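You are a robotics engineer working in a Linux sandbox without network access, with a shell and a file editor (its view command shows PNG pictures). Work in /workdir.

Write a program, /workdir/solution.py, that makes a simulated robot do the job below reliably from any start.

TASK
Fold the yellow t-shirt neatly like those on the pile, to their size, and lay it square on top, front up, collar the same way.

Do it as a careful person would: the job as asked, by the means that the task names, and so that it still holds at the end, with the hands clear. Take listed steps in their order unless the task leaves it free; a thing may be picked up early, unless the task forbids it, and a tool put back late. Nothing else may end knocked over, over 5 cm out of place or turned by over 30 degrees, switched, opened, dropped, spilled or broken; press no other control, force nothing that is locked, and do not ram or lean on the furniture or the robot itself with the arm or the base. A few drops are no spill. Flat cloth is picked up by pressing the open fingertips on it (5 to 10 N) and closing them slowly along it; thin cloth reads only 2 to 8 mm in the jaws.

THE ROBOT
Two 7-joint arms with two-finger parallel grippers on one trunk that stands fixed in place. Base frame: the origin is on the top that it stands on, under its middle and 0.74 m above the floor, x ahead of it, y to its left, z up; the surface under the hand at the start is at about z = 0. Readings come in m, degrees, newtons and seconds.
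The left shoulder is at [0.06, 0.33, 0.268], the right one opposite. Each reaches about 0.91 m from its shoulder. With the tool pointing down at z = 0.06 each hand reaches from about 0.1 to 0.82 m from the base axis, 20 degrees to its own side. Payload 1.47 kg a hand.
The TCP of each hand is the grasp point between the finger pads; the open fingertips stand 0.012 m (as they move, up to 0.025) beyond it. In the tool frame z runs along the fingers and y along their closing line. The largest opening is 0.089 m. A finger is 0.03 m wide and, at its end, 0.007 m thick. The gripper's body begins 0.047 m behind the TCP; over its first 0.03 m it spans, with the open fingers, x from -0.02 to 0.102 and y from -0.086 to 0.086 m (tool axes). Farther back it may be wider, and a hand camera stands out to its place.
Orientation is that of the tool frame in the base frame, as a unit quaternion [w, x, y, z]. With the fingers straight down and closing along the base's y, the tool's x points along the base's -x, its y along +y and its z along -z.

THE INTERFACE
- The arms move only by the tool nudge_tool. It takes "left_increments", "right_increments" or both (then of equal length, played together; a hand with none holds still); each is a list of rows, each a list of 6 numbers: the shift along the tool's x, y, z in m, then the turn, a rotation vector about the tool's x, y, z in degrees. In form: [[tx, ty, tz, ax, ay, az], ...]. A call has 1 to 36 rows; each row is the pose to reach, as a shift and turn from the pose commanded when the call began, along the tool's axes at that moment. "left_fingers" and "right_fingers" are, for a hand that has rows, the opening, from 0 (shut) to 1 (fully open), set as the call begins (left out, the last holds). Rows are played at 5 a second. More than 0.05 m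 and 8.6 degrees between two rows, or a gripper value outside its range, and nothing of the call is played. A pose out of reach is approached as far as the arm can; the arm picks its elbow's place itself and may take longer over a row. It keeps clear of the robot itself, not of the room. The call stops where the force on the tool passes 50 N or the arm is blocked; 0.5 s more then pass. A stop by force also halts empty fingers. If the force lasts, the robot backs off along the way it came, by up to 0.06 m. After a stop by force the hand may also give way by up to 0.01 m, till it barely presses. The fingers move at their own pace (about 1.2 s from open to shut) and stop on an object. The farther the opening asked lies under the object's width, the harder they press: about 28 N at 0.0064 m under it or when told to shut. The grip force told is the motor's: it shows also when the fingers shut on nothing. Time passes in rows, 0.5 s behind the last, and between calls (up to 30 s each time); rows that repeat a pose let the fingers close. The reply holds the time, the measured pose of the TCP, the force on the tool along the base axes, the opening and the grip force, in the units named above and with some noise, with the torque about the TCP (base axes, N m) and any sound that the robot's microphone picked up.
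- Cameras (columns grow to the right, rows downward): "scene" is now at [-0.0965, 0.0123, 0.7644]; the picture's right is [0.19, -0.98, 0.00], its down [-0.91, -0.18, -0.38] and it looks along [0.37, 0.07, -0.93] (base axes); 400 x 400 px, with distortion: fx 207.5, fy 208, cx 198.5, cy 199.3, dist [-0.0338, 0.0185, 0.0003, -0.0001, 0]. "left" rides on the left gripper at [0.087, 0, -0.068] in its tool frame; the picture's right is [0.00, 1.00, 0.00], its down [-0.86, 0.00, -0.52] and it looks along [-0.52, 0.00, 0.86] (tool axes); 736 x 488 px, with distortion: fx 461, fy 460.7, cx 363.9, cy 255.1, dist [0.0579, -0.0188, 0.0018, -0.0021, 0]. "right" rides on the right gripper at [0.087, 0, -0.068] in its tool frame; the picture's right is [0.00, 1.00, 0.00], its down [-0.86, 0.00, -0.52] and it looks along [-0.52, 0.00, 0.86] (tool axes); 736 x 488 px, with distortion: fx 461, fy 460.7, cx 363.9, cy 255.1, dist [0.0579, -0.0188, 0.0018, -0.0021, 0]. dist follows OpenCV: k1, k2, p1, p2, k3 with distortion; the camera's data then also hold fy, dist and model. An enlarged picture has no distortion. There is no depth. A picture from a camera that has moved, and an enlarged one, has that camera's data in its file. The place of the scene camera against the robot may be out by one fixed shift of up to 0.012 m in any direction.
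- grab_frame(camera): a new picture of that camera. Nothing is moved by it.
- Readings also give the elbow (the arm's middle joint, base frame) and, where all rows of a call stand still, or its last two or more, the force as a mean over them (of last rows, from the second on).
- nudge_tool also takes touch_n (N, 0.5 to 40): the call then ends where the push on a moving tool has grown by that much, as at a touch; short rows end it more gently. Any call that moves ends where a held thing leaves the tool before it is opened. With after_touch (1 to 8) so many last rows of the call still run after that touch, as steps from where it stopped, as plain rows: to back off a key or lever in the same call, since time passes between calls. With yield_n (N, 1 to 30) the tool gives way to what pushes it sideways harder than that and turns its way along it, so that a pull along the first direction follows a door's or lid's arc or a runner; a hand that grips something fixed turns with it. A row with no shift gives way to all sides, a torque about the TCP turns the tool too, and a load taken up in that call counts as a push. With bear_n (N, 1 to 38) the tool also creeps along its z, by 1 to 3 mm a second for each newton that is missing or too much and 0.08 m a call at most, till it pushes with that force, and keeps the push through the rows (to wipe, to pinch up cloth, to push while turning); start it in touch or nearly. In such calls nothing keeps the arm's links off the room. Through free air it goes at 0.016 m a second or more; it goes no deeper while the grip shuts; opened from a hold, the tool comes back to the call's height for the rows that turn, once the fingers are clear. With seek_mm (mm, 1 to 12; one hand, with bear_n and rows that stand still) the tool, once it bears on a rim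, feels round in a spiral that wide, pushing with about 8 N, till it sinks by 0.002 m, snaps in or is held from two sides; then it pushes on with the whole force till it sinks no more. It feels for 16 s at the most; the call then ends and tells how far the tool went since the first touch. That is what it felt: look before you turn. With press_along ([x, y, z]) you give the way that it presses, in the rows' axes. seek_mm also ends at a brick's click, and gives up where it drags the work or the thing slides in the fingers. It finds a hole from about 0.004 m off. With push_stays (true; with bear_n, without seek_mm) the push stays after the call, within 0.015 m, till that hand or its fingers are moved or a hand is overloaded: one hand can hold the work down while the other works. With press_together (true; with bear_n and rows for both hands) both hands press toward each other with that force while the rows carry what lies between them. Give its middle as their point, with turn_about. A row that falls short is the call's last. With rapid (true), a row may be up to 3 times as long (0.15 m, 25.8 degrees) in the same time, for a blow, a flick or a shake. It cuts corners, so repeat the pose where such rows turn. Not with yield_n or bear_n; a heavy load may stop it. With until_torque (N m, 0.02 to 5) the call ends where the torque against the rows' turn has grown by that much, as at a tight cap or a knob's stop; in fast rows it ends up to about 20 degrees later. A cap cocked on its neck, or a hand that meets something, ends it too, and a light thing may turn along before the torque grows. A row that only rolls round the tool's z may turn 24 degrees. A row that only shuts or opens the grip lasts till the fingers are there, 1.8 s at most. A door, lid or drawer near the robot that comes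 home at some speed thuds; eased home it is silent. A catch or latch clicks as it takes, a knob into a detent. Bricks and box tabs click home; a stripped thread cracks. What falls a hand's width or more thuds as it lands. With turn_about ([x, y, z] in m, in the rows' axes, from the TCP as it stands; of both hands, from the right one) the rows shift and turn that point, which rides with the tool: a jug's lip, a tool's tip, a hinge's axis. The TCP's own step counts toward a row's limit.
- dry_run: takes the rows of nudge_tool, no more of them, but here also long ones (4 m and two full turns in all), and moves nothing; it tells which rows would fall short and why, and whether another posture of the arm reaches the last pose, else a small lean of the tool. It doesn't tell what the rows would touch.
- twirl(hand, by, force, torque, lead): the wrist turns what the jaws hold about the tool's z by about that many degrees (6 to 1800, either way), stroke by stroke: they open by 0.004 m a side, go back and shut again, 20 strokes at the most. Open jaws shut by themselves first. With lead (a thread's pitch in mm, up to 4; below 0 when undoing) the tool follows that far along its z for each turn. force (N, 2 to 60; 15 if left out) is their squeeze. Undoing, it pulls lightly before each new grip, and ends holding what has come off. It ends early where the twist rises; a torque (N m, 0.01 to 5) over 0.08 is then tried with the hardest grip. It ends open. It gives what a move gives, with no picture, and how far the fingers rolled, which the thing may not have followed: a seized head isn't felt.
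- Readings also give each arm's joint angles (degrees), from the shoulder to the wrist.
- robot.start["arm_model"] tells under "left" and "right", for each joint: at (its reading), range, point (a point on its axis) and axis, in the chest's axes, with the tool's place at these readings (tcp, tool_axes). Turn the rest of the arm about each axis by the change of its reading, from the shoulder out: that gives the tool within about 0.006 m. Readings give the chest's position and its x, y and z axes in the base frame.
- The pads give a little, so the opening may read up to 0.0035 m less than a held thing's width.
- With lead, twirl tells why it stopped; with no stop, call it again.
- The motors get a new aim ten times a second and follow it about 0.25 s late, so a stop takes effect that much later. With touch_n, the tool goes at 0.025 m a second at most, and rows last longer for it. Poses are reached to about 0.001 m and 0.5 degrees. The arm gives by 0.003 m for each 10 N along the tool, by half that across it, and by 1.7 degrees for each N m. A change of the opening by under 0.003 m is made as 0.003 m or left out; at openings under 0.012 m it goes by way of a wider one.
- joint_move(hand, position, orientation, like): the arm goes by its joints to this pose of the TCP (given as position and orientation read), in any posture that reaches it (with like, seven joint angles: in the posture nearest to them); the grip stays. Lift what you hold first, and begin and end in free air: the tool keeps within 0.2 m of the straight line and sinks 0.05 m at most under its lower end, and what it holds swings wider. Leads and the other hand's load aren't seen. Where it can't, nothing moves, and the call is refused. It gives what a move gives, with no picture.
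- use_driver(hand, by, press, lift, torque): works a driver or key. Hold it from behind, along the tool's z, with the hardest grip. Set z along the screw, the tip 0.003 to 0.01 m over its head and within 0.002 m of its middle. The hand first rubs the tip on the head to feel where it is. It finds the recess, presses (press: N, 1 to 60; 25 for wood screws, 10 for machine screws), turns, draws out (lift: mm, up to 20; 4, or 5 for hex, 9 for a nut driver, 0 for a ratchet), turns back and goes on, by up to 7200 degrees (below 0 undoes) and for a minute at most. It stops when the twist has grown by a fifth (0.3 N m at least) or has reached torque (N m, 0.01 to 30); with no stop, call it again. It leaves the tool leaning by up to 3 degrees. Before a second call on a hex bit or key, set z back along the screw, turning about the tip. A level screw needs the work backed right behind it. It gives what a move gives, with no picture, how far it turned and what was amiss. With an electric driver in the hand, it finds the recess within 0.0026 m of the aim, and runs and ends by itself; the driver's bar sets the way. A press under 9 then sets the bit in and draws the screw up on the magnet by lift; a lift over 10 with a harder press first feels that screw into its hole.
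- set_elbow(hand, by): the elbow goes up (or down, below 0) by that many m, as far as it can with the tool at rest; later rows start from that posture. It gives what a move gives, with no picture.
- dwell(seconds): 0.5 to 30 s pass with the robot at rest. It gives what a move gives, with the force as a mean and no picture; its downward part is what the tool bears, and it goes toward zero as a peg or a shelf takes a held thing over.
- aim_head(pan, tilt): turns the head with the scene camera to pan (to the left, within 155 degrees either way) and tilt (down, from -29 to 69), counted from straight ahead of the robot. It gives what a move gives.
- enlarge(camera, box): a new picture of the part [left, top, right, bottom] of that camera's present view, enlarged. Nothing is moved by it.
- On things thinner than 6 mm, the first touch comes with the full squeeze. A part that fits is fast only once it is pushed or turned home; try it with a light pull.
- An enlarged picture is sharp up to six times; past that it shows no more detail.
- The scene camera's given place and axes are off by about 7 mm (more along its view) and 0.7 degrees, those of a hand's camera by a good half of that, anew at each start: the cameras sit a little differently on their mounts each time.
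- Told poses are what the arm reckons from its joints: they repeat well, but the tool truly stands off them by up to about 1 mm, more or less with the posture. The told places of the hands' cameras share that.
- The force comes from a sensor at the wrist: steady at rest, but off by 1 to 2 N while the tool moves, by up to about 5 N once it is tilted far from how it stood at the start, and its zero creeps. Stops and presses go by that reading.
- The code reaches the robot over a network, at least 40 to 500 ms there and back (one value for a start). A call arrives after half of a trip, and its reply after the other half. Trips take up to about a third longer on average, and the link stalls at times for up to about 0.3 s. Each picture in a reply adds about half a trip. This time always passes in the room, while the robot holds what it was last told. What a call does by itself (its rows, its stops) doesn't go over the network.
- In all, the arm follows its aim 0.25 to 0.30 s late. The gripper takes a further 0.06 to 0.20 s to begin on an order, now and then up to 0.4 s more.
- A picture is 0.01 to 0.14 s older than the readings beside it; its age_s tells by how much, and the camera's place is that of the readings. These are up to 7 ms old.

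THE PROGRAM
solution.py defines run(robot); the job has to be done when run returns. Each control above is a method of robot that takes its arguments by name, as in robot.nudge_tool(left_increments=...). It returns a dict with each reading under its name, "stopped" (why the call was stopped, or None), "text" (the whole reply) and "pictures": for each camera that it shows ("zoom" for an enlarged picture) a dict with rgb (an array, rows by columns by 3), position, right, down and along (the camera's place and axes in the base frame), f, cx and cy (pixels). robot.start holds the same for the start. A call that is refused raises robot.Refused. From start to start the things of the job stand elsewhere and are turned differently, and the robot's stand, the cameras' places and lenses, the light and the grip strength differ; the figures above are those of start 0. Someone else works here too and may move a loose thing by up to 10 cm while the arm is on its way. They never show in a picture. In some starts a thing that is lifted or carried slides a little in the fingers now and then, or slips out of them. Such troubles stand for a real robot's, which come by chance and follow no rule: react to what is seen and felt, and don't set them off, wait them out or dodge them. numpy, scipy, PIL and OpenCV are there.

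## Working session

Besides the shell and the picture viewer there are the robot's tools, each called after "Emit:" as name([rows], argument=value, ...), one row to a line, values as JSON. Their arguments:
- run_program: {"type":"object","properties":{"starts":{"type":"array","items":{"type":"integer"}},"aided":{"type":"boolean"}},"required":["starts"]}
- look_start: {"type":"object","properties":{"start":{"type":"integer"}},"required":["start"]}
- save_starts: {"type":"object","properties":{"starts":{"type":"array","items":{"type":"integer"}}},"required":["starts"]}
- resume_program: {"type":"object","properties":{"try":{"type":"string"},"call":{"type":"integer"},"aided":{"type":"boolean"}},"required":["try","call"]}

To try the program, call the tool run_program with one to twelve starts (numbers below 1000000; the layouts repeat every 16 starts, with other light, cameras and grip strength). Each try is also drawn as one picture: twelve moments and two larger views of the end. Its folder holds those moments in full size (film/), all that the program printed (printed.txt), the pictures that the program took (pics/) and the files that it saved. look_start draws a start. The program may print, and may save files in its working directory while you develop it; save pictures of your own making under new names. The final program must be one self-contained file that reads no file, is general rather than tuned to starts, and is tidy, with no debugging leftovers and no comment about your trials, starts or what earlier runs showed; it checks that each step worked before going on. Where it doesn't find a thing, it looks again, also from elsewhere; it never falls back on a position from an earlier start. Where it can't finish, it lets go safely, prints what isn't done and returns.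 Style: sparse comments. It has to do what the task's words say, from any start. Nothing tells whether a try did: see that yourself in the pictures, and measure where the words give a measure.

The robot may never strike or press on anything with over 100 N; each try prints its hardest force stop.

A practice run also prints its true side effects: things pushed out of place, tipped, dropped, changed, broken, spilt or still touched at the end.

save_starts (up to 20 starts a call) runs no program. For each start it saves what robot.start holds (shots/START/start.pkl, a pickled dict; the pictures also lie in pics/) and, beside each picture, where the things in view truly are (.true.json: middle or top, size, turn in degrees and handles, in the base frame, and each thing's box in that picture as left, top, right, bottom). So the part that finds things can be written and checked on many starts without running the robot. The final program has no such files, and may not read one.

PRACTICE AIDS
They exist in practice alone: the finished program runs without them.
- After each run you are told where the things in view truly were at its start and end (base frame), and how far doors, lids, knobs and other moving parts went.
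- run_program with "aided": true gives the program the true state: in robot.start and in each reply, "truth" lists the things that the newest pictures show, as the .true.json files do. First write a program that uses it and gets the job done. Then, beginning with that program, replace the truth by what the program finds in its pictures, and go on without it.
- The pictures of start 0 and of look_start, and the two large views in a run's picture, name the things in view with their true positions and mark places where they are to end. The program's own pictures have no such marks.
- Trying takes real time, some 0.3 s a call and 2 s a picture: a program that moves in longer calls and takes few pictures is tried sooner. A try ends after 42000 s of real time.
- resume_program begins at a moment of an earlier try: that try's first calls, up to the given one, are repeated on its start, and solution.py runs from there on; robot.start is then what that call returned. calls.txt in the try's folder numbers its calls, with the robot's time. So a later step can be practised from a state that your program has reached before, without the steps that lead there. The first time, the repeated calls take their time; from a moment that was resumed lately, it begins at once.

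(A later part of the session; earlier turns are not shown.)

```bash
cd /workdir; grep -n -B12 -A3 "blocked" runs/015_start1/log.txt | head -40 | cut -c1-230; echo; grep -n -B14 -A3 "blocked" runs/015_start8/log.txt | head -24| cut -c1-330; python3 dev/rect.py 015 "0,3,5,6,9,10,12,13,14,15:end" -o /tmp/m.png 2>&1 | tail -3; cat dev/rect.py
```

```text
35-#18 joint_move right t=23.4 real=63 
36-   l 0.400 0.330 0.330 h22 l(0,0) F[0.0, -0.1, 0.1] w0.0887 g0 q[0, -26, 0, 121, 0, 84, 21] sw0.00 ex-0.02
37-   r 0.400 -0.329 0.329 h-22 l(0,-0) F[0.3, 0.0, -0.1] w0.0887 g0 q[0, -26, 0, 121, 0, 84, 22] sw0.00 ex-0.02
38-== start call 22 {'name': 'yellow t-shirt', 'centre': [0.288, 0.033, 0.031], 'corners': [[0.405, -0.008, 0.019], [0.364, 0.082, 0.074], [0.186, 0.109, 0.002], [0.215, -0.043, 0.001]], 'top_z': 0.1, 'own_corners': [[0.314, 0.054
39-STEP spread
40-#23 joint_move left t=26.0 real=71 
41-   l 0.416 0.042 0.270 h4 l(0,0) F[-0.3, 0.3, -0.1] w0.0887 g0 q[25, -4, 13, 110, 0, 73, 42] sw0.00 ex0.08
42-   r 0.400 -0.329 0.330 h-22 l(0,-0) F[0.2, 0.2, -0.1] w0.0887 g0 q[0, -26, 0, 121, 0, 85, 22] sw0.00 ex-0.02
43-PLAN cost 0.031 [ 0.294  0.048  0.    60.992  0.215] {'left': -90, 'right': -90} [ 0.24 -0.24] -160.0 -1.0 crowd 0.000 cpu 1.9
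44-#25 joint_move left t=30.2 real=85 
45-   l 0.200 0.101 0.122 h-40 l(-0,0) F[-0.6, -0.1, 0.1] w0.0887 g0 q[21, -43, 37, 161, 28, 59, -5] sw0.13 ex-0.11
46-   r 0.400 -0.329 0.329 h-22 l(-0,-0) F[0.3, 0.2, -0.4] w0.0887 g0 q[0, -26, 0, 121, 0, 85, 22] sw0.00 ex-0.02
47:#26 joint_move right t=31.2 real=88 stopped (left hand): the arm was blocked (upper arm on something outside); the commanded pose is now the measured one
48-   l 0.200 0.102 0.121 h-40 l(-0,-0) F[-0.2, 0.0, 0.1] w0.0887 g0 q[21, -43, 37, 161, 28, 59, -5] sw0.13 ex-0.11
49-   r 0.405 -0.319 0.321 h-21 l(-0,-0) F[0.2, 0.2, -2.6] w0.0887 g0 q[0, -25, 0, 122, 0, 83, 22] sw0.00 ex-0.02
50-Traceback (most recent call last):
--
53-                        ~~~~^^^^^^^
54-  File "solution.py", line 970, in spread
55-    self.pinch(plan, 0.012, 0.03, 0.0025, bends=bends)
56-    ~~~~~~~~~~^^^^^^^^^^^^^^^^^^^^^^^^^^^^^^^^^^^^^^^^
57-  File "solution.py", line 853, in pinch
58-    self.travel({hand: way[0] for hand, way in ways.items()})
59-    ~~~~~~~~~~~^^^^^^^^^^^^^^^^^^^^^^^^^^^^^^^^^^^^^^^^^^^^^^
60-  File "solution.py", line 784, in travel
61-    self.check_arrival({hand: [poses[hand]]}, self.arms.travel(hand, poses[hand]))
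62-    ~~~~~~~~~~~~~~~~~~^^^^^^^^^^^^^^^^^^^^^^^^^^^^^^^^^^^^^^^^^^^^^^^^^^^^^^^^^^^^
63-  File "solution.py", line 775, in check_arrival
64-    raise Trouble(f"a hand fell short by {miss:.2f} m: {stopped}")
65:<run_path>.Trouble: a hand fell short by 0.37 m: stopped (left hand): the arm was blocked (upper arm on something outside); the commanded pose is now the measured one
66-
67-#27 {'left_fingers': 0.56, 'right_fingers': 0.56} rows=1 t=33.4 real=92 
68-   l 0.200 0.102 0.121 h-40 l(-0,-0) F[-0.4, 0.1, 0.0] w0.0500 g0 q[21, -43, 37, 161, 28, 59, -5] sw0.13 ex-0.11

167-   r 0.305 -0.482 0.148 h-70 l(-1,0) F[0.3, 0.3, 0.0] w0.0496 g0 q[-17, -33, -13, 155, -9, 58, 46] sw0.04 ex-0.06
168-#69 {} rows=3 t=131.1 real=2173 
169-   l 0.399 0.300 0.330 h-70 l(-0,-0) F[-0.3, -0.1, -0.1] w0.0504 g0 q[-8, -26, 10, 121, 4, 85, -70] sw0.03 ex-0.02
170-   r 0.305 -0.481 0.148 h-70 l(-1,0) F[0.3, 0.3, 0.1] w0.0496 g0 q[-17, -33, -13, 155, -9, 58, 46] sw0.04 ex-0.06
171-#70 joint_move right t=132.6 real=2176 
172-   l 0.399 0.300 0.329 h-70 l(-0,-0) F[-0.1, -0.1, -0.1] w0.0504 g0 q[-8, -26, 10, 121, 4, 85, -70] sw0.03 ex-0.02
173-   r 0.400 -0.330 0.330 h-70 l(0,-0) F[0.0, 0.0, 0.1] w0.0496 g0 q[-1, -26, 0, 121, 0, 84, 69] sw0.00 ex-0.02
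174-== hem laid call 73 {'name': 'yellow t-shirt', 'centre': [0.4, -0.276, 0.007], 'corners': [[0.591, -0.391, 0.03], [0.545, -0.097, 0.01], [0.184, -0.209, 0.012], [0.348, -0.54, 0.002]], 'top_z': 0.044, 'own_corners': [[0.348, -0.54, 0.002], [0.575, -0.397, 0.006], [0.534, -0.126, 0.001], [0.232, -0.225, 0.034]], 'lies_open': 
175-FLAWS flat [1.273 0.76  0.6   1.005] strip [4.016 1.662 0.372 0.24 ]
176-STEP by_shoulders
177-PLAN cost 0.483 [  0.313  -0.139   0.    -59.641   0.2  ] {'left': 0, 'right': 0} [ 0.38 -0.48] -100.0 -1.0 crowd 0.005 cpu 1.7
178-#74 joint_move left t=144.5 real=2215 
179-   l 0.400 -0.087 0.123 h-60 l(-0,-0) F[0.0, 0.0, -0.3] w0.0504 g0 q[50, 17, 0, 108, 0, 54, -8] sw0.00 ex0.15
180-   r 0.400 -0.330 0.330 h-70 l(0,-0) F[0.0, -0.2, 0.0] w0.0496 g0 q[-1, -26, 0, 121, 0, 84, 69] sw0.00 ex-0.02
181:#75 joint_move right t=147.0 real=2221 stopped (right hand): the arm was blocked (upper arm on something outside); the commanded pose is now the measured one
182-   l 0.400 -0.087 0.122 h-60 l(-0,-0) F[-0.2, 0.1, -0.2] w0.0504 g0 q[50, 17, 0, 108, 0, 54, -8] sw0.00 ex0.15
183-   r 0.238 -0.184 0.138 h-59 l(-8,-6) F[-0.1, 0.1, 0.3] w0.0496 g0 q[5, -42, 31, 157, 20, 71, 79] sw0.12 ex-0.10
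184-Traceback (most recent call last):
--
188-  File "solution.py", line 1014, in by_shoulders
189-    return self.lay_flat(spots, -frame.up if turn_over else frame.up, frame.at(0, 0.17), False)
190-           ~~~~~~~~~~~~~^^^^^^^^^^^^^^^^^^^^^^^^^^^^^^^^^^^^^^^^^^^^^^^^^^^^^^^^^^^^^^^^^^^^^^^
191-  File "solution.py", line 1000, in lay_flat
192-    self.pinch(plan, 0.012, 0.04, 0.0032, retry=0.008 * inward / norm(inward))
"""rect.py run 'start:tag' ... : top views in the shirt's frame, 5 cm ticks"""
import sys,pickle,cv2,numpy as np
exec(''.join(open('/workdir/dev/'+f).read() for f in ('p1.py','p2.py','p3.py')))
a=sys.argv[1:]; cols=4; S=480; out='/tmp/m.png'
if '-c' in a: i=a.index('-c'); cols=int(a[i+1]); del a[i:i+2]
if '-w' in a: i=a.index('-w'); S=int(a[i+1]); del a[i:i+2]
if '-o' in a: i=a.index('-o'); out=a[i+1]; del a[i:i+2]
ims=[]
for item in a[1:]:
  ns,tags=item.split(':')
  for n in ns.split(','):
    D=pickle.load(open(f'/workdir/runs/{a[0]}_start{n}/data.pkl','rb'))
    for L in D['looks']:
        if not any(L['tag'].startswith(t) for t in tags.split(',')) or L['picture'] is None: continue
        if L['tag'].startswith('end') or L['tag'].startswith('on pile'):
            F=Frame(*L['pile'][:2]); half=0.17; c=0.11; z=0.06
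        elif L.get('frame') is None: continue
        else: F=Frame(*L['frame']); half=0.27; c=0.21; z=0.005
        t=np.linspace(-half,half,S); U,V=np.meshgrid(-t,t+c)
        im=sample(L['picture'],joined(F.at(U,V),z)).copy()
        px=lambda u,v:(int((half-u)/2/half*S),int((v-c+half)/2/half*S))
        for u in np.arange(-0.25,0.26,0.05):
            for v in np.arange(-0.05,0.5,0.05): cv2.circle(im,px(u,v),1,(0,0,255),-1)
        cv2.drawMarker(im,px(0,0),(255,0,0),0,12)
        if z>0.01: cv2.rectangle(im,px(0.0945,-0.005),px(-0.0945,0.224),(255,0,0),1)
        Y=(L['truth'] or {}).get('yellow')
        if Y:
            for p in Y['own_corners']: cv2.circle(im,px(*F.local(np.array(p[:2]))),3,(0,150,0),-1)
        cv2.putText(im,f"{n} {L['tag']}",(3,14),0,0.5,(255,0,0),1); ims.append(im)
ims+=[0*ims[0]]*(-len(ims)%cols)
cv2.imwrite(out,np.vstack([np.hstack(ims[i:i+cols]) for i in range(0,len(ims),cols)])[...,::-1])
```

View /tmp/m.png

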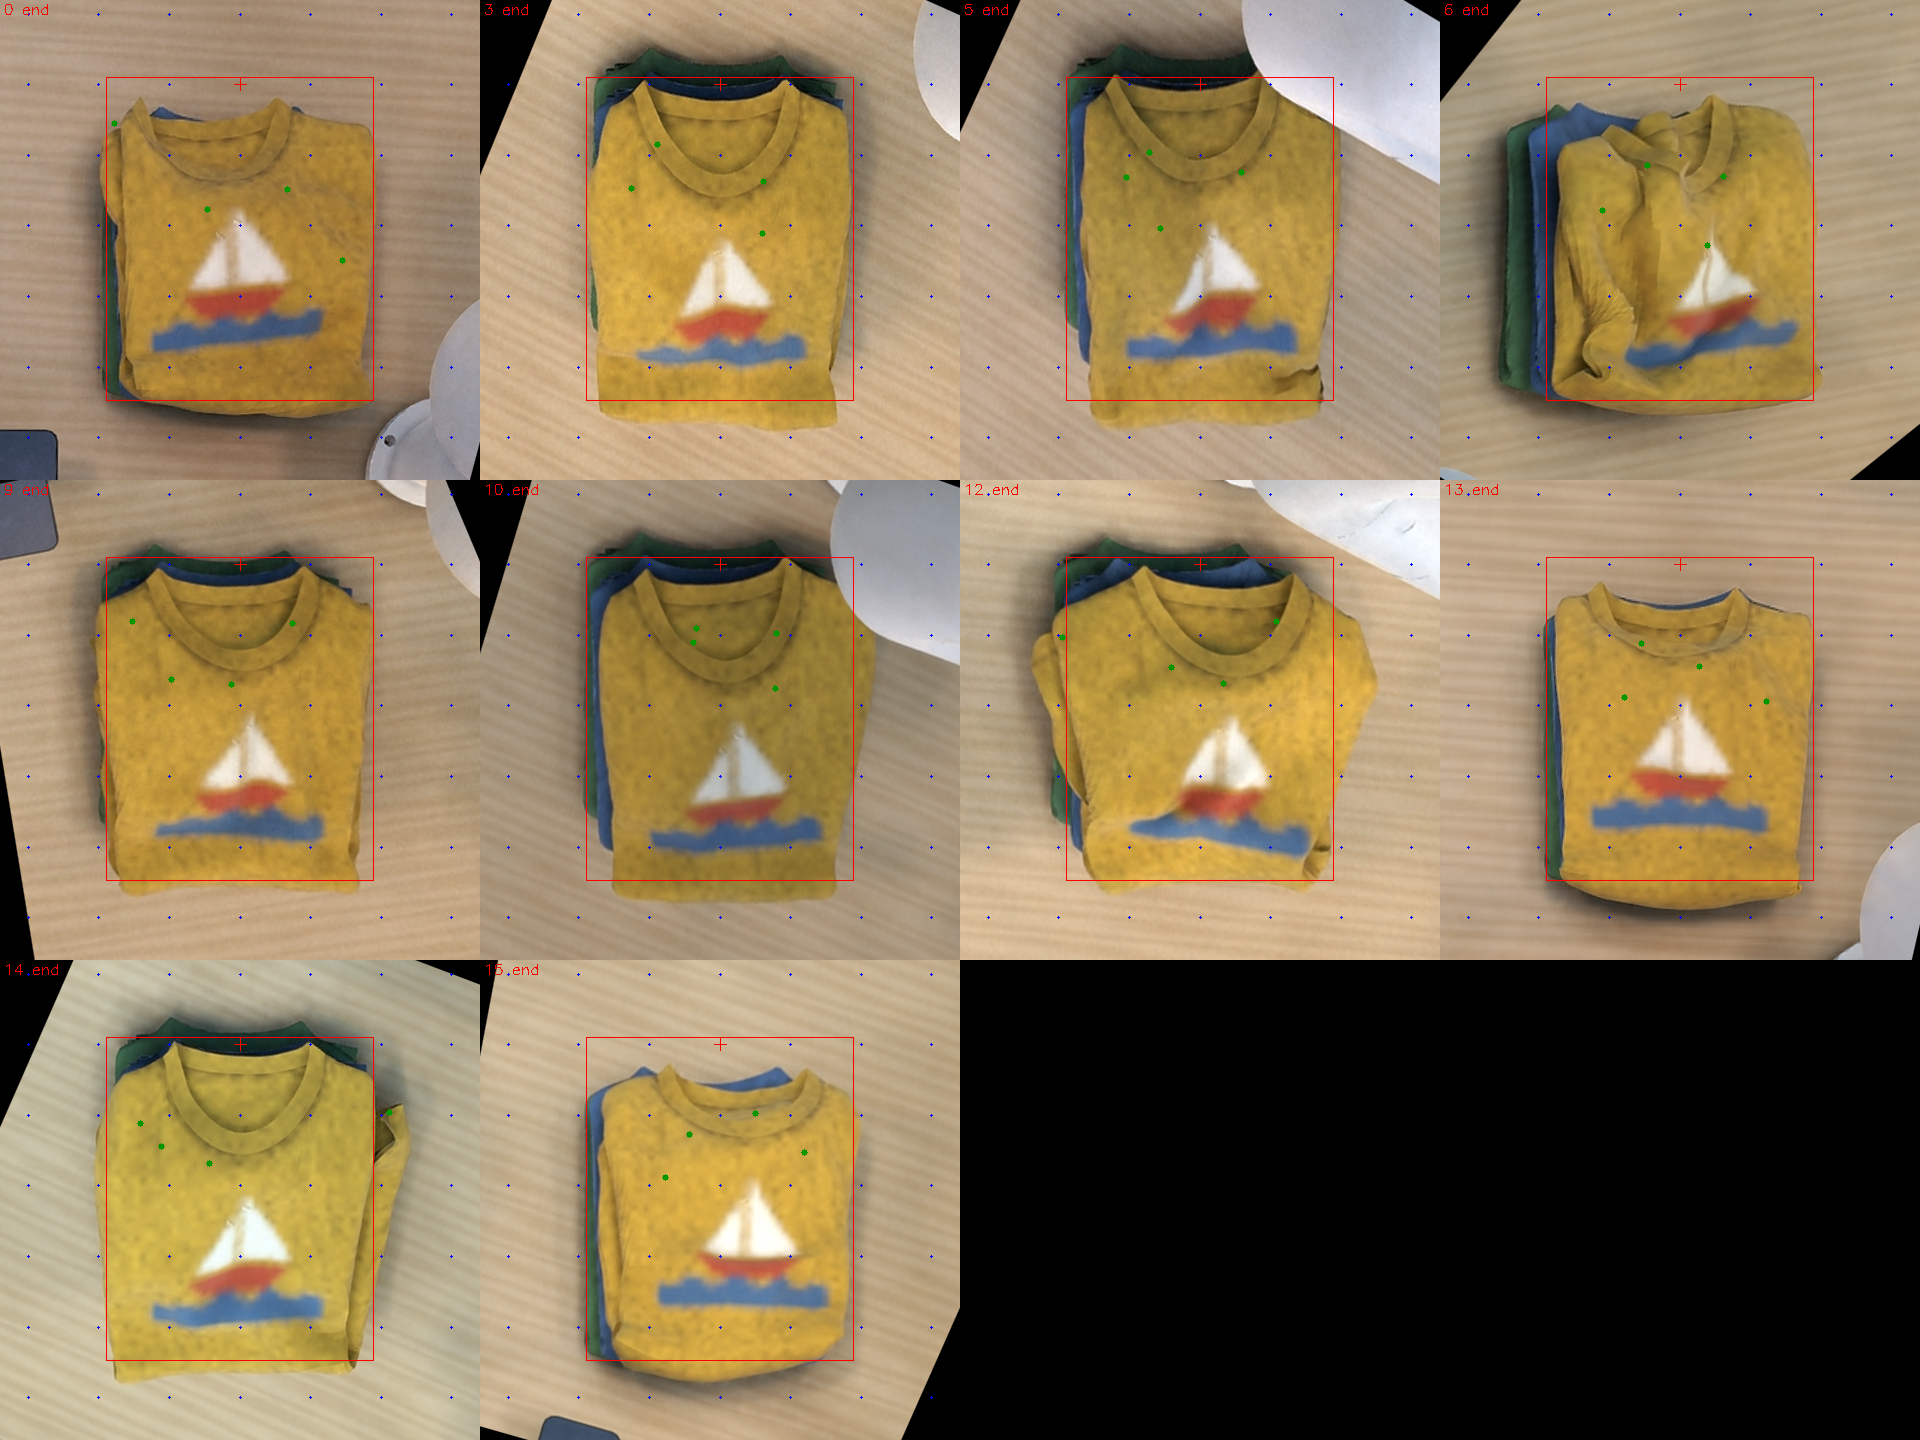

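```bash
cd /workdir; python3 dev/rect.py 015 "6,12,14,8:cuffs laid,hem laid,strip" -c 6 -w 320 -o /tmp/m.png; python3 dev/hng.py 015 0 3 5 6 9 10 12 13 14 15; python3 dev/stk.py 015 0 3 5 6 9 10 12 13 14 15; grep -H "FLAWS" runs/015_start*/log.txt | cut -c9-120
```

```text
0 hem [ 0.089 -0.034] t 17  | z0.00 out 0 0 back 0 0 yaw 0 0 | z0.30 out -6 -6 back 0 -5 yaw 1 1 | z0.30 out -6 -6 back 0 -5 yaw 0 0 | z0.12 out -7 -6 back 0 -24 yaw -5 0 | z0.06 out -6 -5 back 0 -34 yaw -11 2
3 hem [ 0.044 -0.031] t 24  | z0.01 out 0 0 back 0 0 yaw 1 0 | z0.30 out -3 -6 back 2 1 yaw 1 0 | z0.30 out -6 -5 back 0 0 yaw 1 0 | z0.30 out -6 -1 back 1 29 yaw 2 0 | z0.30 out -6 -1 back 1 29 yaw 2 0 | z0.22 out -7 -6 back 0 25 yaw 1 0 | z0.06 out -6 -7 back 0 1 yaw 2 1
5 hem [ 0.052 -0.029] t 24  | z0.00 out 0 0 back 0 0 yaw 1 0 | z0.30 out -6 -6 back 0 1 yaw 1 1 | z0.30 out -7 -6 back 0 18 yaw 1 0 | z0.30 out -6 -7 back 0 27 yaw 2 0 | z0.30 out -7 -6 back 0 30 yaw 1 0 | z0.30 out -7 -6 back 0 30 yaw 1 0 | z0.06 out -7 -6 back -14 0 yaw 2 1
6 hem [ 0.02  -0.034] t 14  | z0.00 out 0 0 back 0 0 yaw 0 0 | z0.30 out -19 -6 back 3 0 yaw -19 0 | z0.30 out -19 -6 back 3 0 yaw -19 0 | z0.06 out -10 -5 back -3 1 yaw -32 0
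9 hem [ 0.077 -0.037] t 30  | z0.01 out -15 17 back 2 -5 yaw 9 -14 | z0.30 out 6 -11 back 23 -7 yaw 19 -12 | z0.30 out 9 -10 back 21 0 yaw 24 -14 | z0.30 out 6 -9 back 14 2 yaw 29 -15 | z0.30 out -8 0 back 1 34 yaw 22 -14 | z0.30 out -9 0 back 1 34 yaw 22 -14 | z0.23 out -7 2 back 1 28 yaw 20 -13 | z0.06 out -7 -7 back 1 2 yaw 9 -14
10 hem [ 0.017 -0.039] t 23  | z0.01 out 0 0 back 0 0 yaw 0 0 | z0.30 out -3 -2 back 0 0 yaw -1 0 | z0.30 out -3 0 back -2 26 yaw 0 0 | z0.30 out -3 2 back -1 37 yaw 0 0 | z0.30 out -3 2 back -2 37 yaw 0 0 | z0.23 out -4 -3 back 0 35 yaw 0 0 | z0.06 out -4 -3 back 0 4 yaw 0 0
12 hem [ 0.097 -0.055] t 36  | z0.01 out -15 27 back 2 -19 yaw 9 -33 | z0.30 out 6 -5 back 22 -22 yaw 14 -38 | z0.30 out 8 -10 back 28 -6 yaw 19 -33 | z0.30 out 9 -7 back 22 -1 yaw 26 -33 | z0.30 out -5 -5 back 3 2 yaw 26 -33 | z0.30 out -6 2 back 1 15 yaw 16 -34 | z0.30 out -7 8 back 1 25 yaw 11 -33 | z0.30 out -7 13 back 0 34 yaw 9 -33 | z0.30 out -7 13 back 0 34 yaw 9 -33 | z0.06 out -6 -4 back 0 3 yaw 9 -33
13 hem [ 0.028 -0.013] t 20  | z0.00 out 0 0 back 0 0 yaw 1 1 | z0.30 out -9 -9 back 0 0 yaw 1 1 | z0.30 out -9 -9 back 0 0 yaw 1 1 | z0.12 out -9 -9 back 0 -16 yaw -1 1 | z0.06 out -9 -9 back 0 -23 yaw -5 1
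14 hem [ 0.071 -0.105] t 27  | z0.01 out -14 15 back 0 -4 yaw 3 -14 | z0.30 out 1 -3 back 10 0 yaw 2 -14 | z0.30 out 0 -3 back 8 0 yaw 3 -14 | z0.30 out -5 8 back 0 10 yaw 3 -16 | z0.30 out -5 8 back 0 10 yaw 3 -16 | z0.23 out -6 8 back 0 8 yaw 3 -16 | z0.15 out -3 0 back 0 4 yaw 2 -14 | z0.06 out -3 -3 back 0 0 yaw 3 -13
15 hem [ 0.022 -0.025] t 17  | z0.00 out 0 -2 back 0 0 yaw 0 13 | z0.30 out -6 -7 back 0 0 yaw 1 14 | z0.30 out -6 -6 back 0 0 yaw 1 14 | z0.15 out -7 -6 back 0 0 yaw -7 13 | z0.06 out -6 -6 back 0 -2 yaw -21 12
0 pinch across [ 0.039 -0.088] down [0.218 0.217] hem [0.446 0.403] w [7.7, 7.1] | end hands [ 0.063 -0.065] [0.094 0.094] lean [  0. -35.] [-7.  6.] neck 0.021 -0.092 hand-neck 0.186 lost 0.031
3 pinch across [-0.072  0.054] down [0.221 0.218] hem [0.426 0.416] w [7.3, 7.6] | end hands [-0.067  0.06 ] [0.089 0.09 ] lean [2. 0.] [ 7. -7.] neck 0.007 -0.097 hand-neck 0.187 lost 0.033
5 pinch across [-0.064  0.063] down [0.225 0.219] hem [0.425 0.403] w [7.2, 7.2] | end hands [-0.067  0.061] [0.087 0.089] lean [  0. -14.] [ 7. -8.] neck 0.008 -0.104 hand-neck 0.192 lost 0.031
6 pinch across [ 0.069 -0.058] down [0.211 0.212] hem [0.423 0.416] w [7.6, 6.9] | end hands [ 0.058 -0.071] [0.092 0.091] lean [-3.  1.] [-11.   6.] neck 0.011 -0.091 hand-neck 0.182 lost 0.030
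9 pinch across [-0.069  0.065] down [0.225 0.217] hem [0.421 0.417] w [6.9, 7.6] | end hands [-0.069  0.065] [0.09  0.092] lean [2. 1.] [ 7. -8.] neck 0.003 -0.095 hand-neck 0.187 lost 0.035
10 pinch across [-0.055  0.071] down [0.222 0.216] hem [0.423 0.414] w [7.0, 6.7] | end hands [-0.066  0.059] [0.088 0.089] lean [5. 0.] [ 4. -4.] neck 0.003 -0.096 hand-neck 0.185 lost 0.034
12 pinch across [-0.066  0.064] down [0.234 0.223] hem [0.421 0.413] w [6.0, 6.8] | end hands [-0.069  0.064] [0.089 0.09 ] lean [4. 1.] [ 4. -7.] neck -0.016 -0.093 hand-neck 0.183 lost 0.045
13 pinch across [ 0.046 -0.083] down [0.214 0.211] hem [0.423 0.412] w [7.7, 7.7] | end hands [ 0.065 -0.063] [0.095 0.095] lean [  0. -24.] [-10.   9.] neck 0.008 -0.085 hand-neck 0.180 lost 0.032
14 pinch across [-0.068  0.064] down [0.225 0.219] hem [0.418 0.424] w [7.1, 6.9] | end hands [-0.067  0.064] [0.09  0.091] lean [0. 0.] [ 3. -3.] neck 0.001 -0.103 hand-neck 0.193 lost 0.029
15 pinch across [ 0.057 -0.07 ] down [0.217 0.207] hem [0.417 0.421] w [7.2, 7.2] | end hands [ 0.064 -0.065] [0.095 0.094] lean [-0. -2.] [-7.  6.] neck -0.015 -0.083 hand-neck 0.177 lost 0.035
_start0/log.txt:FLAWS flat [0.955 0.44  0.333 0.562] strip [4.059 1.992 0.293 0.179]
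_start0/log.txt:FLAWS flat [7.136 7.    7.833 5.576] strip [0.454 0.388 0.687 0.796]
_start10/log.txt:FLAWS flat [7.136 1.24  6.333 0.179] strip [0.405 1.24  0.664 3.48 ]
_start10/log.txt:FLAWS flat [0.318 0.16  0.2   0.11 ] strip [4.479 1.292 0.345 0.072]
_start10/log.txt:FLAWS flat [7.136 7.    7.833 2.556] strip [0.824 0.234 0.515 0.213]
_start12/log.txt:FLAWS flat [7.136 0.76  6.6   0.397] strip [0.156 1.612 1.622 3.327]
_start12/log.txt:FLAWS flat [0.409 0.24  0.1   0.212] strip [4.264 1.508 0.21  0.049]
_start12/log.txt:FLAWS flat [7.136 7.    7.833 2.216] strip [0.515 0.209 0.328 0.56 ]
_start13/log.txt:FLAWS flat [0.273 0.12  0.133 0.181] strip [4.324 1.475 0.341 0.024]
_start13/log.txt:FLAWS flat [7.136 7.    7.833 4.333] strip [0.561 0.156 0.199 0.561]
_start14/log.txt:FLAWS flat [7.136 1.2   6.433 0.266] strip [0.397 1.186 0.668 2.707]
_start14/log.txt:FLAWS flat [0.455 0.16  0.133 0.022] strip [4.222 1.857 0.141 0.046]
_start14/log.txt:FLAWS flat [7.136 7.    7.833 2.569] strip [0.463 0.272 0.438 0.486]
_start15/log.txt:FLAWS flat [0.273 0.16  0.167 0.043] strip [4.262 1.861 0.156 0.108]
_start15/log.txt:FLAWS flat [7.136 7.    7.833 3.879] strip [0.721 0.415 0.344 0.001]
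_start3/log.txt:FLAWS flat [7.136 1.08  6.133 0.623] strip [0.843 2.652 1.48  2.932]
_start3/log.txt:FLAWS flat [0.318 0.12  0.033 0.129] strip [4.301 1.062 0.304 0.187]
_start3/log.txt:FLAWS flat [7.136 7.    7.833 2.472] strip [0.573 0.199 0.37  0.294]
_start5/log.txt:FLAWS flat [7.136 1.08  6.    0.327] strip [0.231 5.211 5.368 0.38 ]
_start5/log.txt:FLAWS flat [0.318 0.12  0.1   0.123] strip [4.085 1.42  0.146 0.071]
_start5/log.txt:FLAWS flat [7.136 7.    7.833 3.119] strip [0.707 0.228 0.171 0.28 ]
_start6/log.txt:FLAWS flat [0.318 0.12  0.3   0.072] strip [4.159 1.509 0.314 0.09 ]
_start6/log.txt:FLAWS flat [7.136 7.    7.833 3.574] strip [0.537 0.056 0.347 0.055]
_start8/log.txt:FLAWS flat [1.273 0.76  0.6   1.005] strip [4.016 1.662 0.372 0.24 ]
_start9/log.txt:FLAWS flat [0.273 0.08  0.1   0.213] strip [4.545 2.601 0.117 0.042]
_start9/log.txt:FLAWS flat [7.136 7.    7.833 2.429] strip [0.345 0.338 0.35  0.157]
```

View /tmp/m.png

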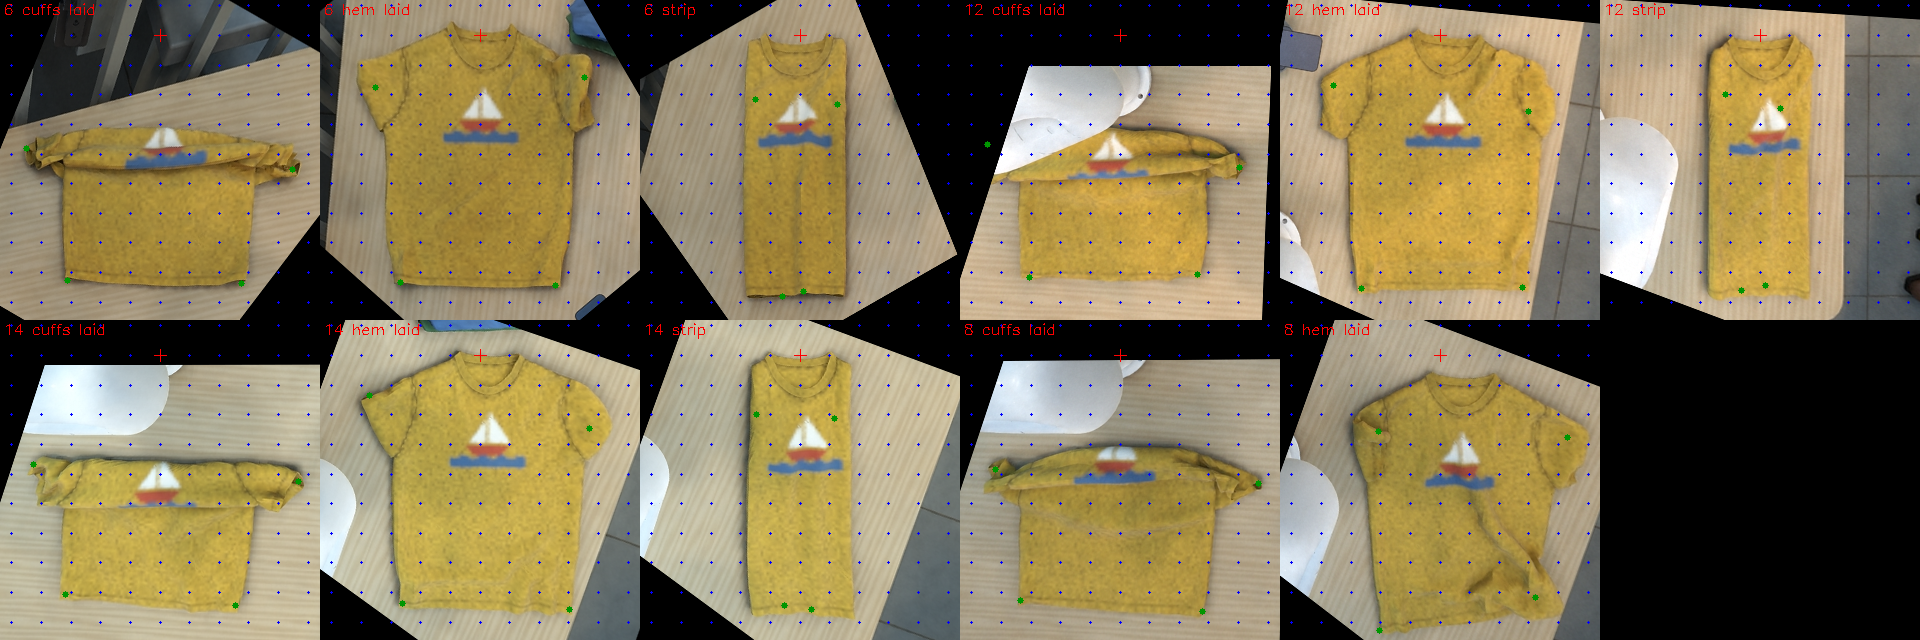

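```bash
cd /workdir; awk '/STEP by_hem/,/== hem laid/' runs/015_start8/log.txt | cut -c1-200; cat dev/plans.py dev/mockall.sh; cat dev/hng.py
```

```text
STEP by_hem
PLAN cost 0.299 [ 0.485 -0.334  0.    -4.225  0.238] {'left': 0, 'right': 0} [ 0.42 -0.44] -70.0 1.0 crowd 0.006 cpu 1.4
#41 {} rows=14 t=77.2 real=934 
   l 0.494 -0.213 0.122 h-4 l(0,-1) F[-0.1, -0.1, 0.0] w0.0500 g0 q[42, 54, 18, 51, -15, 76, 53] sw0.02 ex0.25
   r 0.400 -0.330 0.330 h-90 l(0,0) F[0.0, 0.4, 0.2] w0.0500 g0 q[-1, -26, 0, 121, 0, 85, 89] sw0.00 ex-0.02
#42 joint_move right t=80.0 real=942 
   l 0.493 -0.214 0.122 h-4 l(0,-1) F[-0.2, -0.2, 0.0] w0.0500 g0 q[42, 54, 18, 51, -15, 76, 53] sw0.02 ex0.25
   r 0.476 -0.453 0.122 h-4 l(-0,0) F[0.4, 0.4, 0.4] w0.0500 g0 q[-11, 0, -5, 131, 0, 48, -12] sw0.00 ex0.11
#43 {'left_fingers': 0.45, 'right_fingers': 0.45} rows=6 t=81.8 real=951 
   l 0.494 -0.214 0.013 h-4 l(0,0) F[0.1, 0.3, 0.3] w0.0399 g0 q[42, 61, 16, 56, -16, 64, 53] sw0.03 ex0.26
   r 0.477 -0.453 0.012 h-4 l(0,-0) F[0.5, 0.2, 0.4] w0.0399 g0 q[-16, 13, 0, 136, 0, 29, -11] sw0.00 ex0.17
#45 {'bear_n': 6} rows=4 t=83.5 real=987 
   l 0.494 -0.215 0.002 h-4 l(0,0) F[-0.1, -0.2, 2.0] w0.0399 g0 q[43, 62, 16, 56, -16, 63, 54] sw0.03 ex0.26
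   r 0.476 -0.453 0.003 h-4 l(0,-0) F[0.4, 0.2, 1.0] w0.0399 g0 q[-16, 14, 0, 136, 0, 28, -11] sw0.00 ex0.18
#46 {'bear_n': 6} rows=4 t=85.0 real=1021 
   l 0.494 -0.215 0.001 h-4 l(0,0) F[-0.3, 0.4, 5.7] w0.0399 g0 q[43, 62, 16, 56, -16, 63, 54] sw0.03 ex0.26
   r 0.477 -0.453 0.002 h-4 l(0,-0) F[-1.4, 0.9, 6.4] w0.0399 g1 q[-16, 15, 0, 136, 0, 28, -12] sw0.00 ex0.18
#47 {'bear_n': 6, 'left_fingers': 0.0, 'right_fingers': 0.0} rows=1 t=90.6 real=1174 
   l 0.493 -0.218 0.002 h-4 l(0,-0) F[0.5, -4.4, 5.3] w0.0036 g28 q[43, 62, 16, 56, -16, 63, 54] sw0.03 ex0.26
   r 0.478 -0.451 0.003 h-4 l(0,-0) F[0.7, 2.6, 6.1] w0.0044 g8 q[-16, 14, 0, 136, 0, 28, -12] sw0.00 ex0.18
#48 {} rows=18 t=95.9 real=1370 
   l 0.383 -0.149 0.455 h-19 l(6,-10) F[-1.1, -2.9, -0.3] w0.0036 g28 q[42, 20, 21, 52, -8, 96, 40] sw0.02 ex0.16
   r 0.309 -0.367 0.457 h-19 l(-1,0) F[1.5, 2.7, -0.1] w0.0040 g8 q[-17, -33, 4, 103, 2, 110, 6] sw0.02 ex-0.05
   SHORT left [ 0.002  0.    -0.005  0.103 -0.356  0.248] left joints allow a turn about the tool's z of: [220.0, -140.0] | right joints allow a turn about the tool's z of: [230.0, -280.0]
#49 {} rows=4 t=97.3 real=1436 
   l 0.386 -0.107 0.460 h-32 l(5,-6) F[-2.0, -3.3, -0.3] w0.0036 g28 q[38, 18, 22, 53, -7, 102, 25] sw0.02 ex0.16
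   r 0.267 -0.308 0.460 h-31 l(-5,-1) F[2.3, 3.4, 0.1] w0.0040 g8 q[-21, -38, 13, 104, 7, 118, 22] sw0.08 ex-0.07
#50 set_elbow right t=98.5 real=1472 
   l 0.386 -0.107 0.460 h-32 l(4,-6) F[-1.9, -3.4, -0.3] w0.0036 g28 q[38, 18, 22, 53, -7, 102, 25] sw0.02 ex0.16
   r 0.267 -0.307 0.460 h-31 l(-5,-1) F[2.0, 3.4, 0.0] w0.0040 g7 q[-2, -36, 4, 104, 2, 117, 33] sw0.02 ex-0.07
#51 {} rows=4 t=100.1 real=1506 
   l 0.389 -0.069 0.460 h-43 l(2,-3) F[-2.5, -2.6, -0.4] w0.0036 g28 q[34, 16, 22, 54, -6, 106, 10] sw0.02 ex0.15
   r 0.231 -0.239 0.459 h-43 l(-7,-4) F[2.6, 3.1, 0.1] w0.0040 g8 q[-5, -39, 15, 103, 8, 121, 52] sw0.09 ex-0.08
#52 set_elbow right t=101.3 real=1531 
   l 0.389 -0.069 0.460 h-43 l(2,-3) F[-2.6, -2.8, -0.4] w0.0036 g28 q[34, 16, 22, 54, -6, 106, 10] sw0.02 ex0.15
   r 0.231 -0.240 0.459 h-43 l(-7,-4) F[2.6, 3.0, -0.4] w0.0040 g8 q[10, -37, 8, 103, 4, 120, 61] sw0.05 ex-0.07
#53 {} rows=3 t=102.5 real=1560 
   l 0.390 -0.043 0.460 h-53 l(1,-1) F[-3.1, -2.6, -0.3] w0.0036 g28 q[32, 14, 22, 56, -6, 109, 0] sw0.01 ex0.15
   r 0.207 -0.187 0.460 h-52 l(-4,-4) F[3.4, 2.6, -0.5] w0.0040 g8 q[7, -40, 17, 103, 9, 119, 76] sw0.11 ex-0.09
#54 set_elbow right t=103.7 real=1583 
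   l 0.390 -0.043 0.460 h-53 l(1,-1) F[-3.2, -2.7, -0.3] w0.0036 g28 q[32, 14, 22, 55, -6, 109, 0] sw0.02 ex0.15
   r 0.207 -0.187 0.460 h-52 l(-4,-4) F[3.3, 2.7, 0.0] w0.0040 g7 q[20, -38, 11, 104, 6, 118, 84] sw0.07 ex-0.08
#55 {} rows=6 t=105.5 real=1640 
   l 0.382 0.004 0.460 h-70 l(0,-0) F[-3.7, -1.5, -0.5] w0.0036 g28 q[25, 5, 22, 68, -2, 106, -23] sw0.01 ex0.12
   r 0.164 -0.077 0.460 h-70 l(0,-0) F[3.4, 1.5, -0.4] w0.0040 g8 q[12, -38, 27, 100, 18, 113, 112] sw0.14 ex-0.09
#56 set_elbow right t=107.3 real=1702 
   l 0.382 0.004 0.460 h-70 l(0,-0) F[-3.6, -1.4, -0.6] w0.0036 g28 q[25, 5, 22, 68, -2, 106, -23] sw0.01 ex0.12
   r 0.164 -0.076 0.461 h-70 l(-0,0) F[3.5, 1.6, 0.1] w0.0040 g8 q[41, -31, 14, 101, 8, 109, 126] sw0.06 ex-0.03
#57 {} rows=10 t=110.0 real=1778 
   l 0.415 -0.080 0.330 h-70 l(-1,-0) F[-5.0, -1.8, -0.5] w0.0036 g28 q[29, 15, 24, 78, -5, 88, -17] sw0.02 ex0.16
   r 0.191 -0.161 0.331 h-70 l(-9,-10) F[5.3, 2.2, 0.2] w0.0044 g8 q[40, -38, 7, 127, 3, 104, 116] sw0.03 ex-0.05
#58 set_elbow right t=110.9 real=1799 
   l 0.415 -0.080 0.330 h-71 l(-1,0) F[-5.2, -1.7, -0.4] w0.0036 g28 q[29, 15, 24, 78, -5, 87, -17] sw0.02 ex0.16
   r 0.192 -0.161 0.331 h-70 l(-9,-10) F[5.2, 2.2, 0.1] w0.0044 g8 q[40, -38, 7, 127, 3, 104, 116] sw0.03 ex-0.05
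#59 {} rows=4 t=112.5 real=1835 
   l 0.440 -0.147 0.261 h-71 l(-1,-1) F[-5.7, -1.9, -0.6] w0.0036 g28 q[34, 29, 24, 70, -10, 81, -13] sw0.03 ex0.20
   r 0.215 -0.228 0.262 h-71 l(-19,-11) F[6.1, 2.2, -0.2] w0.0044 g8 q[37, -37, -3, 138, 0, 100, 105] sw0.01 ex-0.05
#60 {} rows=4 t=113.9 real=1873 
   l 0.465 -0.213 0.192 h-70 l(1,-3) F[-5.9, -2.0, -0.3] w0.0036 g28 q[41, 44, 21, 58, -15, 77, -10] sw0.03 ex0.23
   r 0.240 -0.294 0.192 h-70 l(-21,-4) F[5.8, 1.8, 0.0] w0.0044 g8 q[31, -38, -17, 149, -7, 89, 92] sw0.07 ex-0.06
#61 set_elbow right t=115.1 real=1900 
   l 0.465 -0.212 0.191 h-70 l(1,-3) F[-6.0, -2.1, -0.5] w0.0036 g27 q[41, 44, 21, 58, -15, 77, -10] sw0.03 ex0.23
   r 0.240 -0.294 0.192 h-70 l(-21,-5) F[5.7, 2.4, 0.2] w0.0044 g8 q[18, -37, -6, 149, -2, 88, 85] sw0.02 ex-0.07
#62 {} rows=4 t=116.5 real=1935 
   l 0.488 -0.278 0.122 h-71 l(6,-9) F[-6.1, -2.5, 0.0] w0.0036 g28 q[45, 56, 20, 50, -18, 65, -9] sw0.03 ex0.24
   r 0.263 -0.360 0.122 h-70 l(-13,0) F[6.5, 2.4, 0.5] w0.0044 g8 q[10, -38, -17, 161, -11, 69, 73] sw0.06 ex-0.08
#63 set_elbow right t=117.7 real=1962 
   l 0.488 -0.278 0.122 h-71 l(6,-9) F[-6.0, -2.4, -0.3] w0.0036 g28 q[45, 56, 20, 50, -18, 65, -9] sw0.03 ex0.24
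   r 0.263 -0.361 0.122 h-70 l(-13,0) F[6.3, 2.2, 0.0] w0.0044 g8 q[-5, -37, -1, 161, -2, 68, 65] sw0.01 ex-0.08
#64 {} rows=9 t=120.2 real=2025 
   l 0.534 -0.399 0.018 h-71 l(26,-39) F[-6.5, -2.5, 0.5] w0.0036 g28 q[51, 77, 9, 48, -26, 8, 3] sw0.02 ex0.24
   r 0.308 -0.481 0.018 h-70 l(-1,0) F[6.5, 2.6, -0.2] w0.0044 g8 q[-14, -10, -18, 164, -8, 26, 44] sw0.02 ex0.05
#65 {'left_fingers': 0.56, 'right_fingers': 0.56} rows=1 t=123.1 real=2091 
   l 0.534 -0.400 0.017 h-70 l(26,-39) F[0.0, -0.4, 0.4] w0.0500 g0 q[51, 77, 8, 47, -26, 8, 4] sw0.02 ex0.24
   r 0.307 -0.481 0.018 h-70 l(-1,0) F[-0.3, 0.5, 0.1] w0.0496 g0 q[-14, -10, -18, 164, -8, 26, 44] sw0.02 ex0.05
#66 {} rows=3 t=125.2 real=2135 
   l 0.538 -0.397 0.149 h-70 l(26,-39) F[-0.1, -0.4, 0.2] w0.0500 g0 q[49, 61, 13, 56, -25, 17, 1] sw0.03 ex0.24
   r 0.305 -0.482 0.148 h-70 l(-1,0) F[0.2, 0.4, 0.2] w0.0496 g0 q[-17, -33, -13, 155, -9, 58, 46] sw0.04 ex-0.06
   SHORT left [ 0.004  0.003 -0.001  0.174 -0.037  0.107] left joints allow a turn about the tool's z of: [190.0, -210.0] | right joints allow a turn about the tool's z of: [190.0, -270.0]
#67 {} rows=14 t=128.8 real=2167 
   l 0.426 0.180 0.295 h-71 l(5,-8) F[-0.2, -0.3, -0.3] w0.0504 g0 q[-2, -23, 17, 125, 13, 70, -60] sw0.04 ex-0.01
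   r 0.305 -0.481 0.148 h-70 l(-1,0) F[0.3, 0.3, 0.1] w0.0496 g0 q[-17, -33, -13, 155, -9, 58, 46] sw0.04 ex-0.06
#68 set_elbow left t=129.7 real=2169 
   l 0.426 0.180 0.295 h-71 l(5,-7) F[-0.1, -0.2, -0.1] w0.0504 g0 q[-2, -23, 17, 125, 13, 70, -59] sw0.04 ex-0.01
   r 0.305 -0.482 0.148 h-70 l(-1,0) F[0.3, 0.3, 0.0] w0.0496 g0 q[-17, -33, -13, 155, -9, 58, 46] sw0.04 ex-0.06
#69 {} rows=3 t=131.1 real=2173 
   l 0.399 0.300 0.330 h-70 l(-0,-0) F[-0.3, -0.1, -0.1] w0.0504 g0 q[-8, -26, 10, 121, 4, 85, -70] sw0.03 ex-0.02
   r 0.305 -0.481 0.148 h-70 l(-1,0) F[0.3, 0.3, 0.1] w0.0496 g0 q[-17, -33, -13, 155, -9, 58, 46] sw0.04 ex-0.06
#70 joint_move right t=132.6 real=2176 
   l 0.399 0.300 0.329 h-70 l(-0,-0) F[-0.1, -0.1, -0.1] w0.0504 g0 q[-8, -26, 10, 121, 4, 85, -70] sw0.03 ex-0.02
   r 0.400 -0.330 0.330 h-70 l(0,-0) F[0.0, 0.0, 0.1] w0.0496 g0 q[-1, -26, 0, 121, 0, 84, 69] sw0.00 ex-0.02
== hem laid call 73 {'name': 'yellow t-shirt', 'centre': [0.4, -0.276, 0.007], 'corners': [[0.591, -0.391, 0.03], [0.545, -0.097, 0.01], [0.184, -0.209, 0.012], [0.348, -0.54, 0.002]], 'top_z': 0.044,
import pickle,numpy as np
exec(''.join(open('/workdir/dev/'+f).read() for f in ('p1.py','p2.py','p3.py')))
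L=pickle.load(open('/workdir/dev/layouts.pkl','rb')); ims=[]
for n in range(16):
    im=np.full((330,450,3),255,np.uint8); px=lambda p:np.stack([225-np.asarray(p)[...,1]*300,280-np.asarray(p)[...,0]*300],-1).astype(np.int32)
    l=L[n]; cv2.polylines(im,[px(l['table'])],True,(0,0,0),1)
    P=Pile(l['pile']+0.1145*unit(l['p']),l['p'],.189,.229); cv2.fillPoly(im,[px(P.corners)],(200,120,60)); cv2.circle(im,tuple(px(P.neck)),4,(0,0,0),-1)
    for b in BASE.values(): cv2.circle(im,tuple(px(b)),20,(100,100,100),-1)
    for name,neck,h in pickle.load(open(f'/tmp/frames{n}.pkl','rb')):
        F=Frame(neck,h); sh,c={'spread':(np.array([(.21,.19),(.15,.435),(-.15,.435),(-.21,.19)]),(0,160,0)),'tuck':(STRIP,(0,0,255)),'stack':(None,0),'by_hem':(SHIRT,(0,170,220))}.get(name,(SHIRT,(200,0,200)))
        if sh is not None: cv2.polylines(im,[px(F.at(*sh.T))],True,c,2)
    cv2.putText(im,str(n),(5,20),0,0.7,(0,0,0),2); ims.append(im)
cv2.imwrite('/tmp/m.png',np.vstack([np.hstack(ims[i:i+4]) for i in range(0,16,4)]))
cd /workdir/dev; (python3 mock.py $1 0 1 2 3 4 5 6 7 > /tmp/a.txt 2>&1 &  python3 mock.py $1 8 9 10 11 12 13 14 15 > /tmp/b.txt 2>&1; wait); cat /tmp/a.txt /tmp/b.txt | cut -c1-330
"""hng.py run starts: leans during the last carry, in the hands' line frame (out = fingers point away from the other hand)"""
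import sys,pickle,numpy as np
exec(''.join(open('/workdir/dev/'+f).read() for f in ('p1.py','p2.py','p3.py')))
np.set_printoptions(precision=3,suppress=True,linewidth=250)
class R: start=None
def poses(s):
    a=Arms(R,None); a.state=s; return np.array(list(a.poses().values()))
for n in sys.argv[2:]:
    D=pickle.load(open(f'/workdir/runs/{sys.argv[1]}_start{n}/data.pkl','rb'))
    C=D['calls']; E=[l for l in D['looks'] if l['tag']=='end'][-1]
    k=max(i for i,c in enumerate(C) if c[1].get('left_fingers')==0 or c[1].get('right_fingers')==0)
    r=min(i for i,c in enumerate(C) if i>k and c[1].get('left_fingers'))
    B=E['truth']['blue']; P=Frame(B['centre'][:2],B['yaw']+90)
    o=np.argsort(-P.local(poses(C[r][2])[:,:2])[0]); s=''
    for c in C[k:r]:
        if c[0]!='nudge_tool': continue
        q=poses(c[2])[o]; a=(q[0,:2]-q[1,:2]); d=norm(a); a/=d; up=-left_of(a); yaw=wrap(q[:,3]-angle(a),180)
        s+=' | z%.2f out %d %d back %d %d yaw %d %d'%(q[0,2],q[0,4:]@a,-q[1,4:]@a,*(q[:,4:]@up),*yaw)
    print(n,'hem',np.sort(P.local(np.array(E['truth']['yellow']['own_corners'])[:2,:2])[0])[::-1],'t %.0f'%(C[r][2]['time_s']-C[k][2]['time_s']),s)
```

```bash
cd /workdir; cat dev/mock.py; python3 dev/rect.py 015 "0,9,10,13,15,3:cuffs laid,hem laid,strip" -c 6 -w 320 -o /tmp/m.png
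```

```text
import sys,pickle,os
os.chdir('/workdir/dev'); FLOOR=0.0
src=''.join(open(f).read() for f in ('p1.py','p2.py','p3.py','p4.py','p5.py','dbg.py',sys.argv[1],'ghost.py'))
L=pickle.load(open('layouts.pkl','rb')); os.chdir('/tmp'); exec(compile(src,'sol','exec'))
class Robot:
    class Refused(Exception): pass
    def __init__(s,n):
        s.start=pickle.load(open(f'/workdir/shots/{n}/start.pkl','rb')); s.start.setdefault('stopped',None); s.s=dict(s.start)
        s.start['truth']=[L[n]['Y']]; s.tw={h:SIDE[h]*s.s[h+'_joint angles'][6] for h in HANDS}
    def aim_head(s,**k): return s.s
    def joint_move(s,hand,position,orientation,like):
        s.s=dict(s.s); s.s[hand+'_position']=position; s.s[hand+'_orientation']=orientation; s.s[hand+'_joint angles']=like; s.s['time_s']+=3.5
        return s.s
    def nudge_tool(s,**k):
        s.s=dict(s.s); a=Arms(s,None); a.state=s.s
        for h in HANDS:
            rows=k.get(h+'_increments')
            if not rows: continue
            assert len(rows)<=36
            p,R=a.frame(h); lp,lR=p,R; head=a.pose(h)[3]
            for r in rows:
                q,Q=p+R.apply(r[:3]),R*Rotation.from_rotvec(r[3:],degrees=True)
                assert norm(q-lp)<=0.05 and np.degrees((lR.inv()*Q).magnitude())<=8.6,(norm(q-lp),np.degrees((lR.inv()*Q).magnitude()))
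                lp,lR=q,Q; head+=wrap(angle(Q.apply([1,0,0]))-head)
            x,y,z,w=Q.as_quat(); s.s[h+'_position']=q; s.s[h+'_orientation']=[w,x,y,z]; s.s[h+'_joint angles']=[0]*6+[SIDE[h]*(head-azimuth(h,q))]; n=len(rows)
        s.s['time_s']+=0.2*n+0.7
        return s.s
Arms.swivel=lambda s,h:0.0
for n in map(int,sys.argv[2:]):
    l=L[n]; _LOG=open(f'/tmp/mock{n}.txt','w'); t0=time.time()
    def set_up(w):
        w.arms.table=l['table']; w.park(); w.eyes.scene={'position':np.array([-.083,0,.77])}; w.eyes.last=w.eyes.shirt=None
    def look(w):
        w.pile=Pile(l['pile']+0.1145*unit(l['p']),l['p'],0.189,0.229); c=np.array(l['Y']['centre'][:2]); a,b=(np.array(p[:2]) for p in l['Y']['own_corners'][2:])
        e=unit(angle(b-a)+10); g=Grid(c,0.2,0.0015); return Cloth(g,g.draw(np.array([c+.12*e,c+.09*left_of(e),c-.125*e,c-.09*left_of(e)])),None)
    Worker.set_up=set_up; Job.look=look; Eyes.carved=lambda s,c,h:c
    CALLS.clear(); DATA["frames"]=[]; r=Robot(n); run(r); pickle.dump(DATA['frames'],open(f'/tmp/frames{n}.pkl','wb')); _LOG.close(); txt=open(f'/tmp/mock{n}.txt').read()
    print(n,'sim %.0f cpu %.0f'%(r.s['time_s'],time.time()-t0)); lines=txt.splitlines()
    for i,x in enumerate(lines):
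        if 'PLAN' in x or 'STEP' in x: print('  ',x,end='' if 'STEP' in x else '\n')
        if 'FAULTS' in x: print('  ',x,lines[i+1][:50])
    C=CALLS; k=max(i for i,c in enumerate(C) if c[1].get('left_fingers')==0); s=''
    for c in C[k:]:
        if c[0]!='nudge_tool': continue
        a=Arms(r,None); a.state=c[2]; q=np.array(list(a.poses().values())); a=(q[0,:2]-q[1,:2]); a/=norm(a); up=-left_of(a); yaw=wrap(q[:,3]-angle(a),180)
        s+='|z%.2f o %d %d b %d %d y %d %d'%(q[0,2],q[0,4:]@a,-q[1,4:]@a,*(q[:,4:]@up),*yaw)
        if c[1].get('left_fingers'): break
    print('   LEANS',s)
    if 'Traceback' in txt: print(txt[txt.index('Traceback'):])
```

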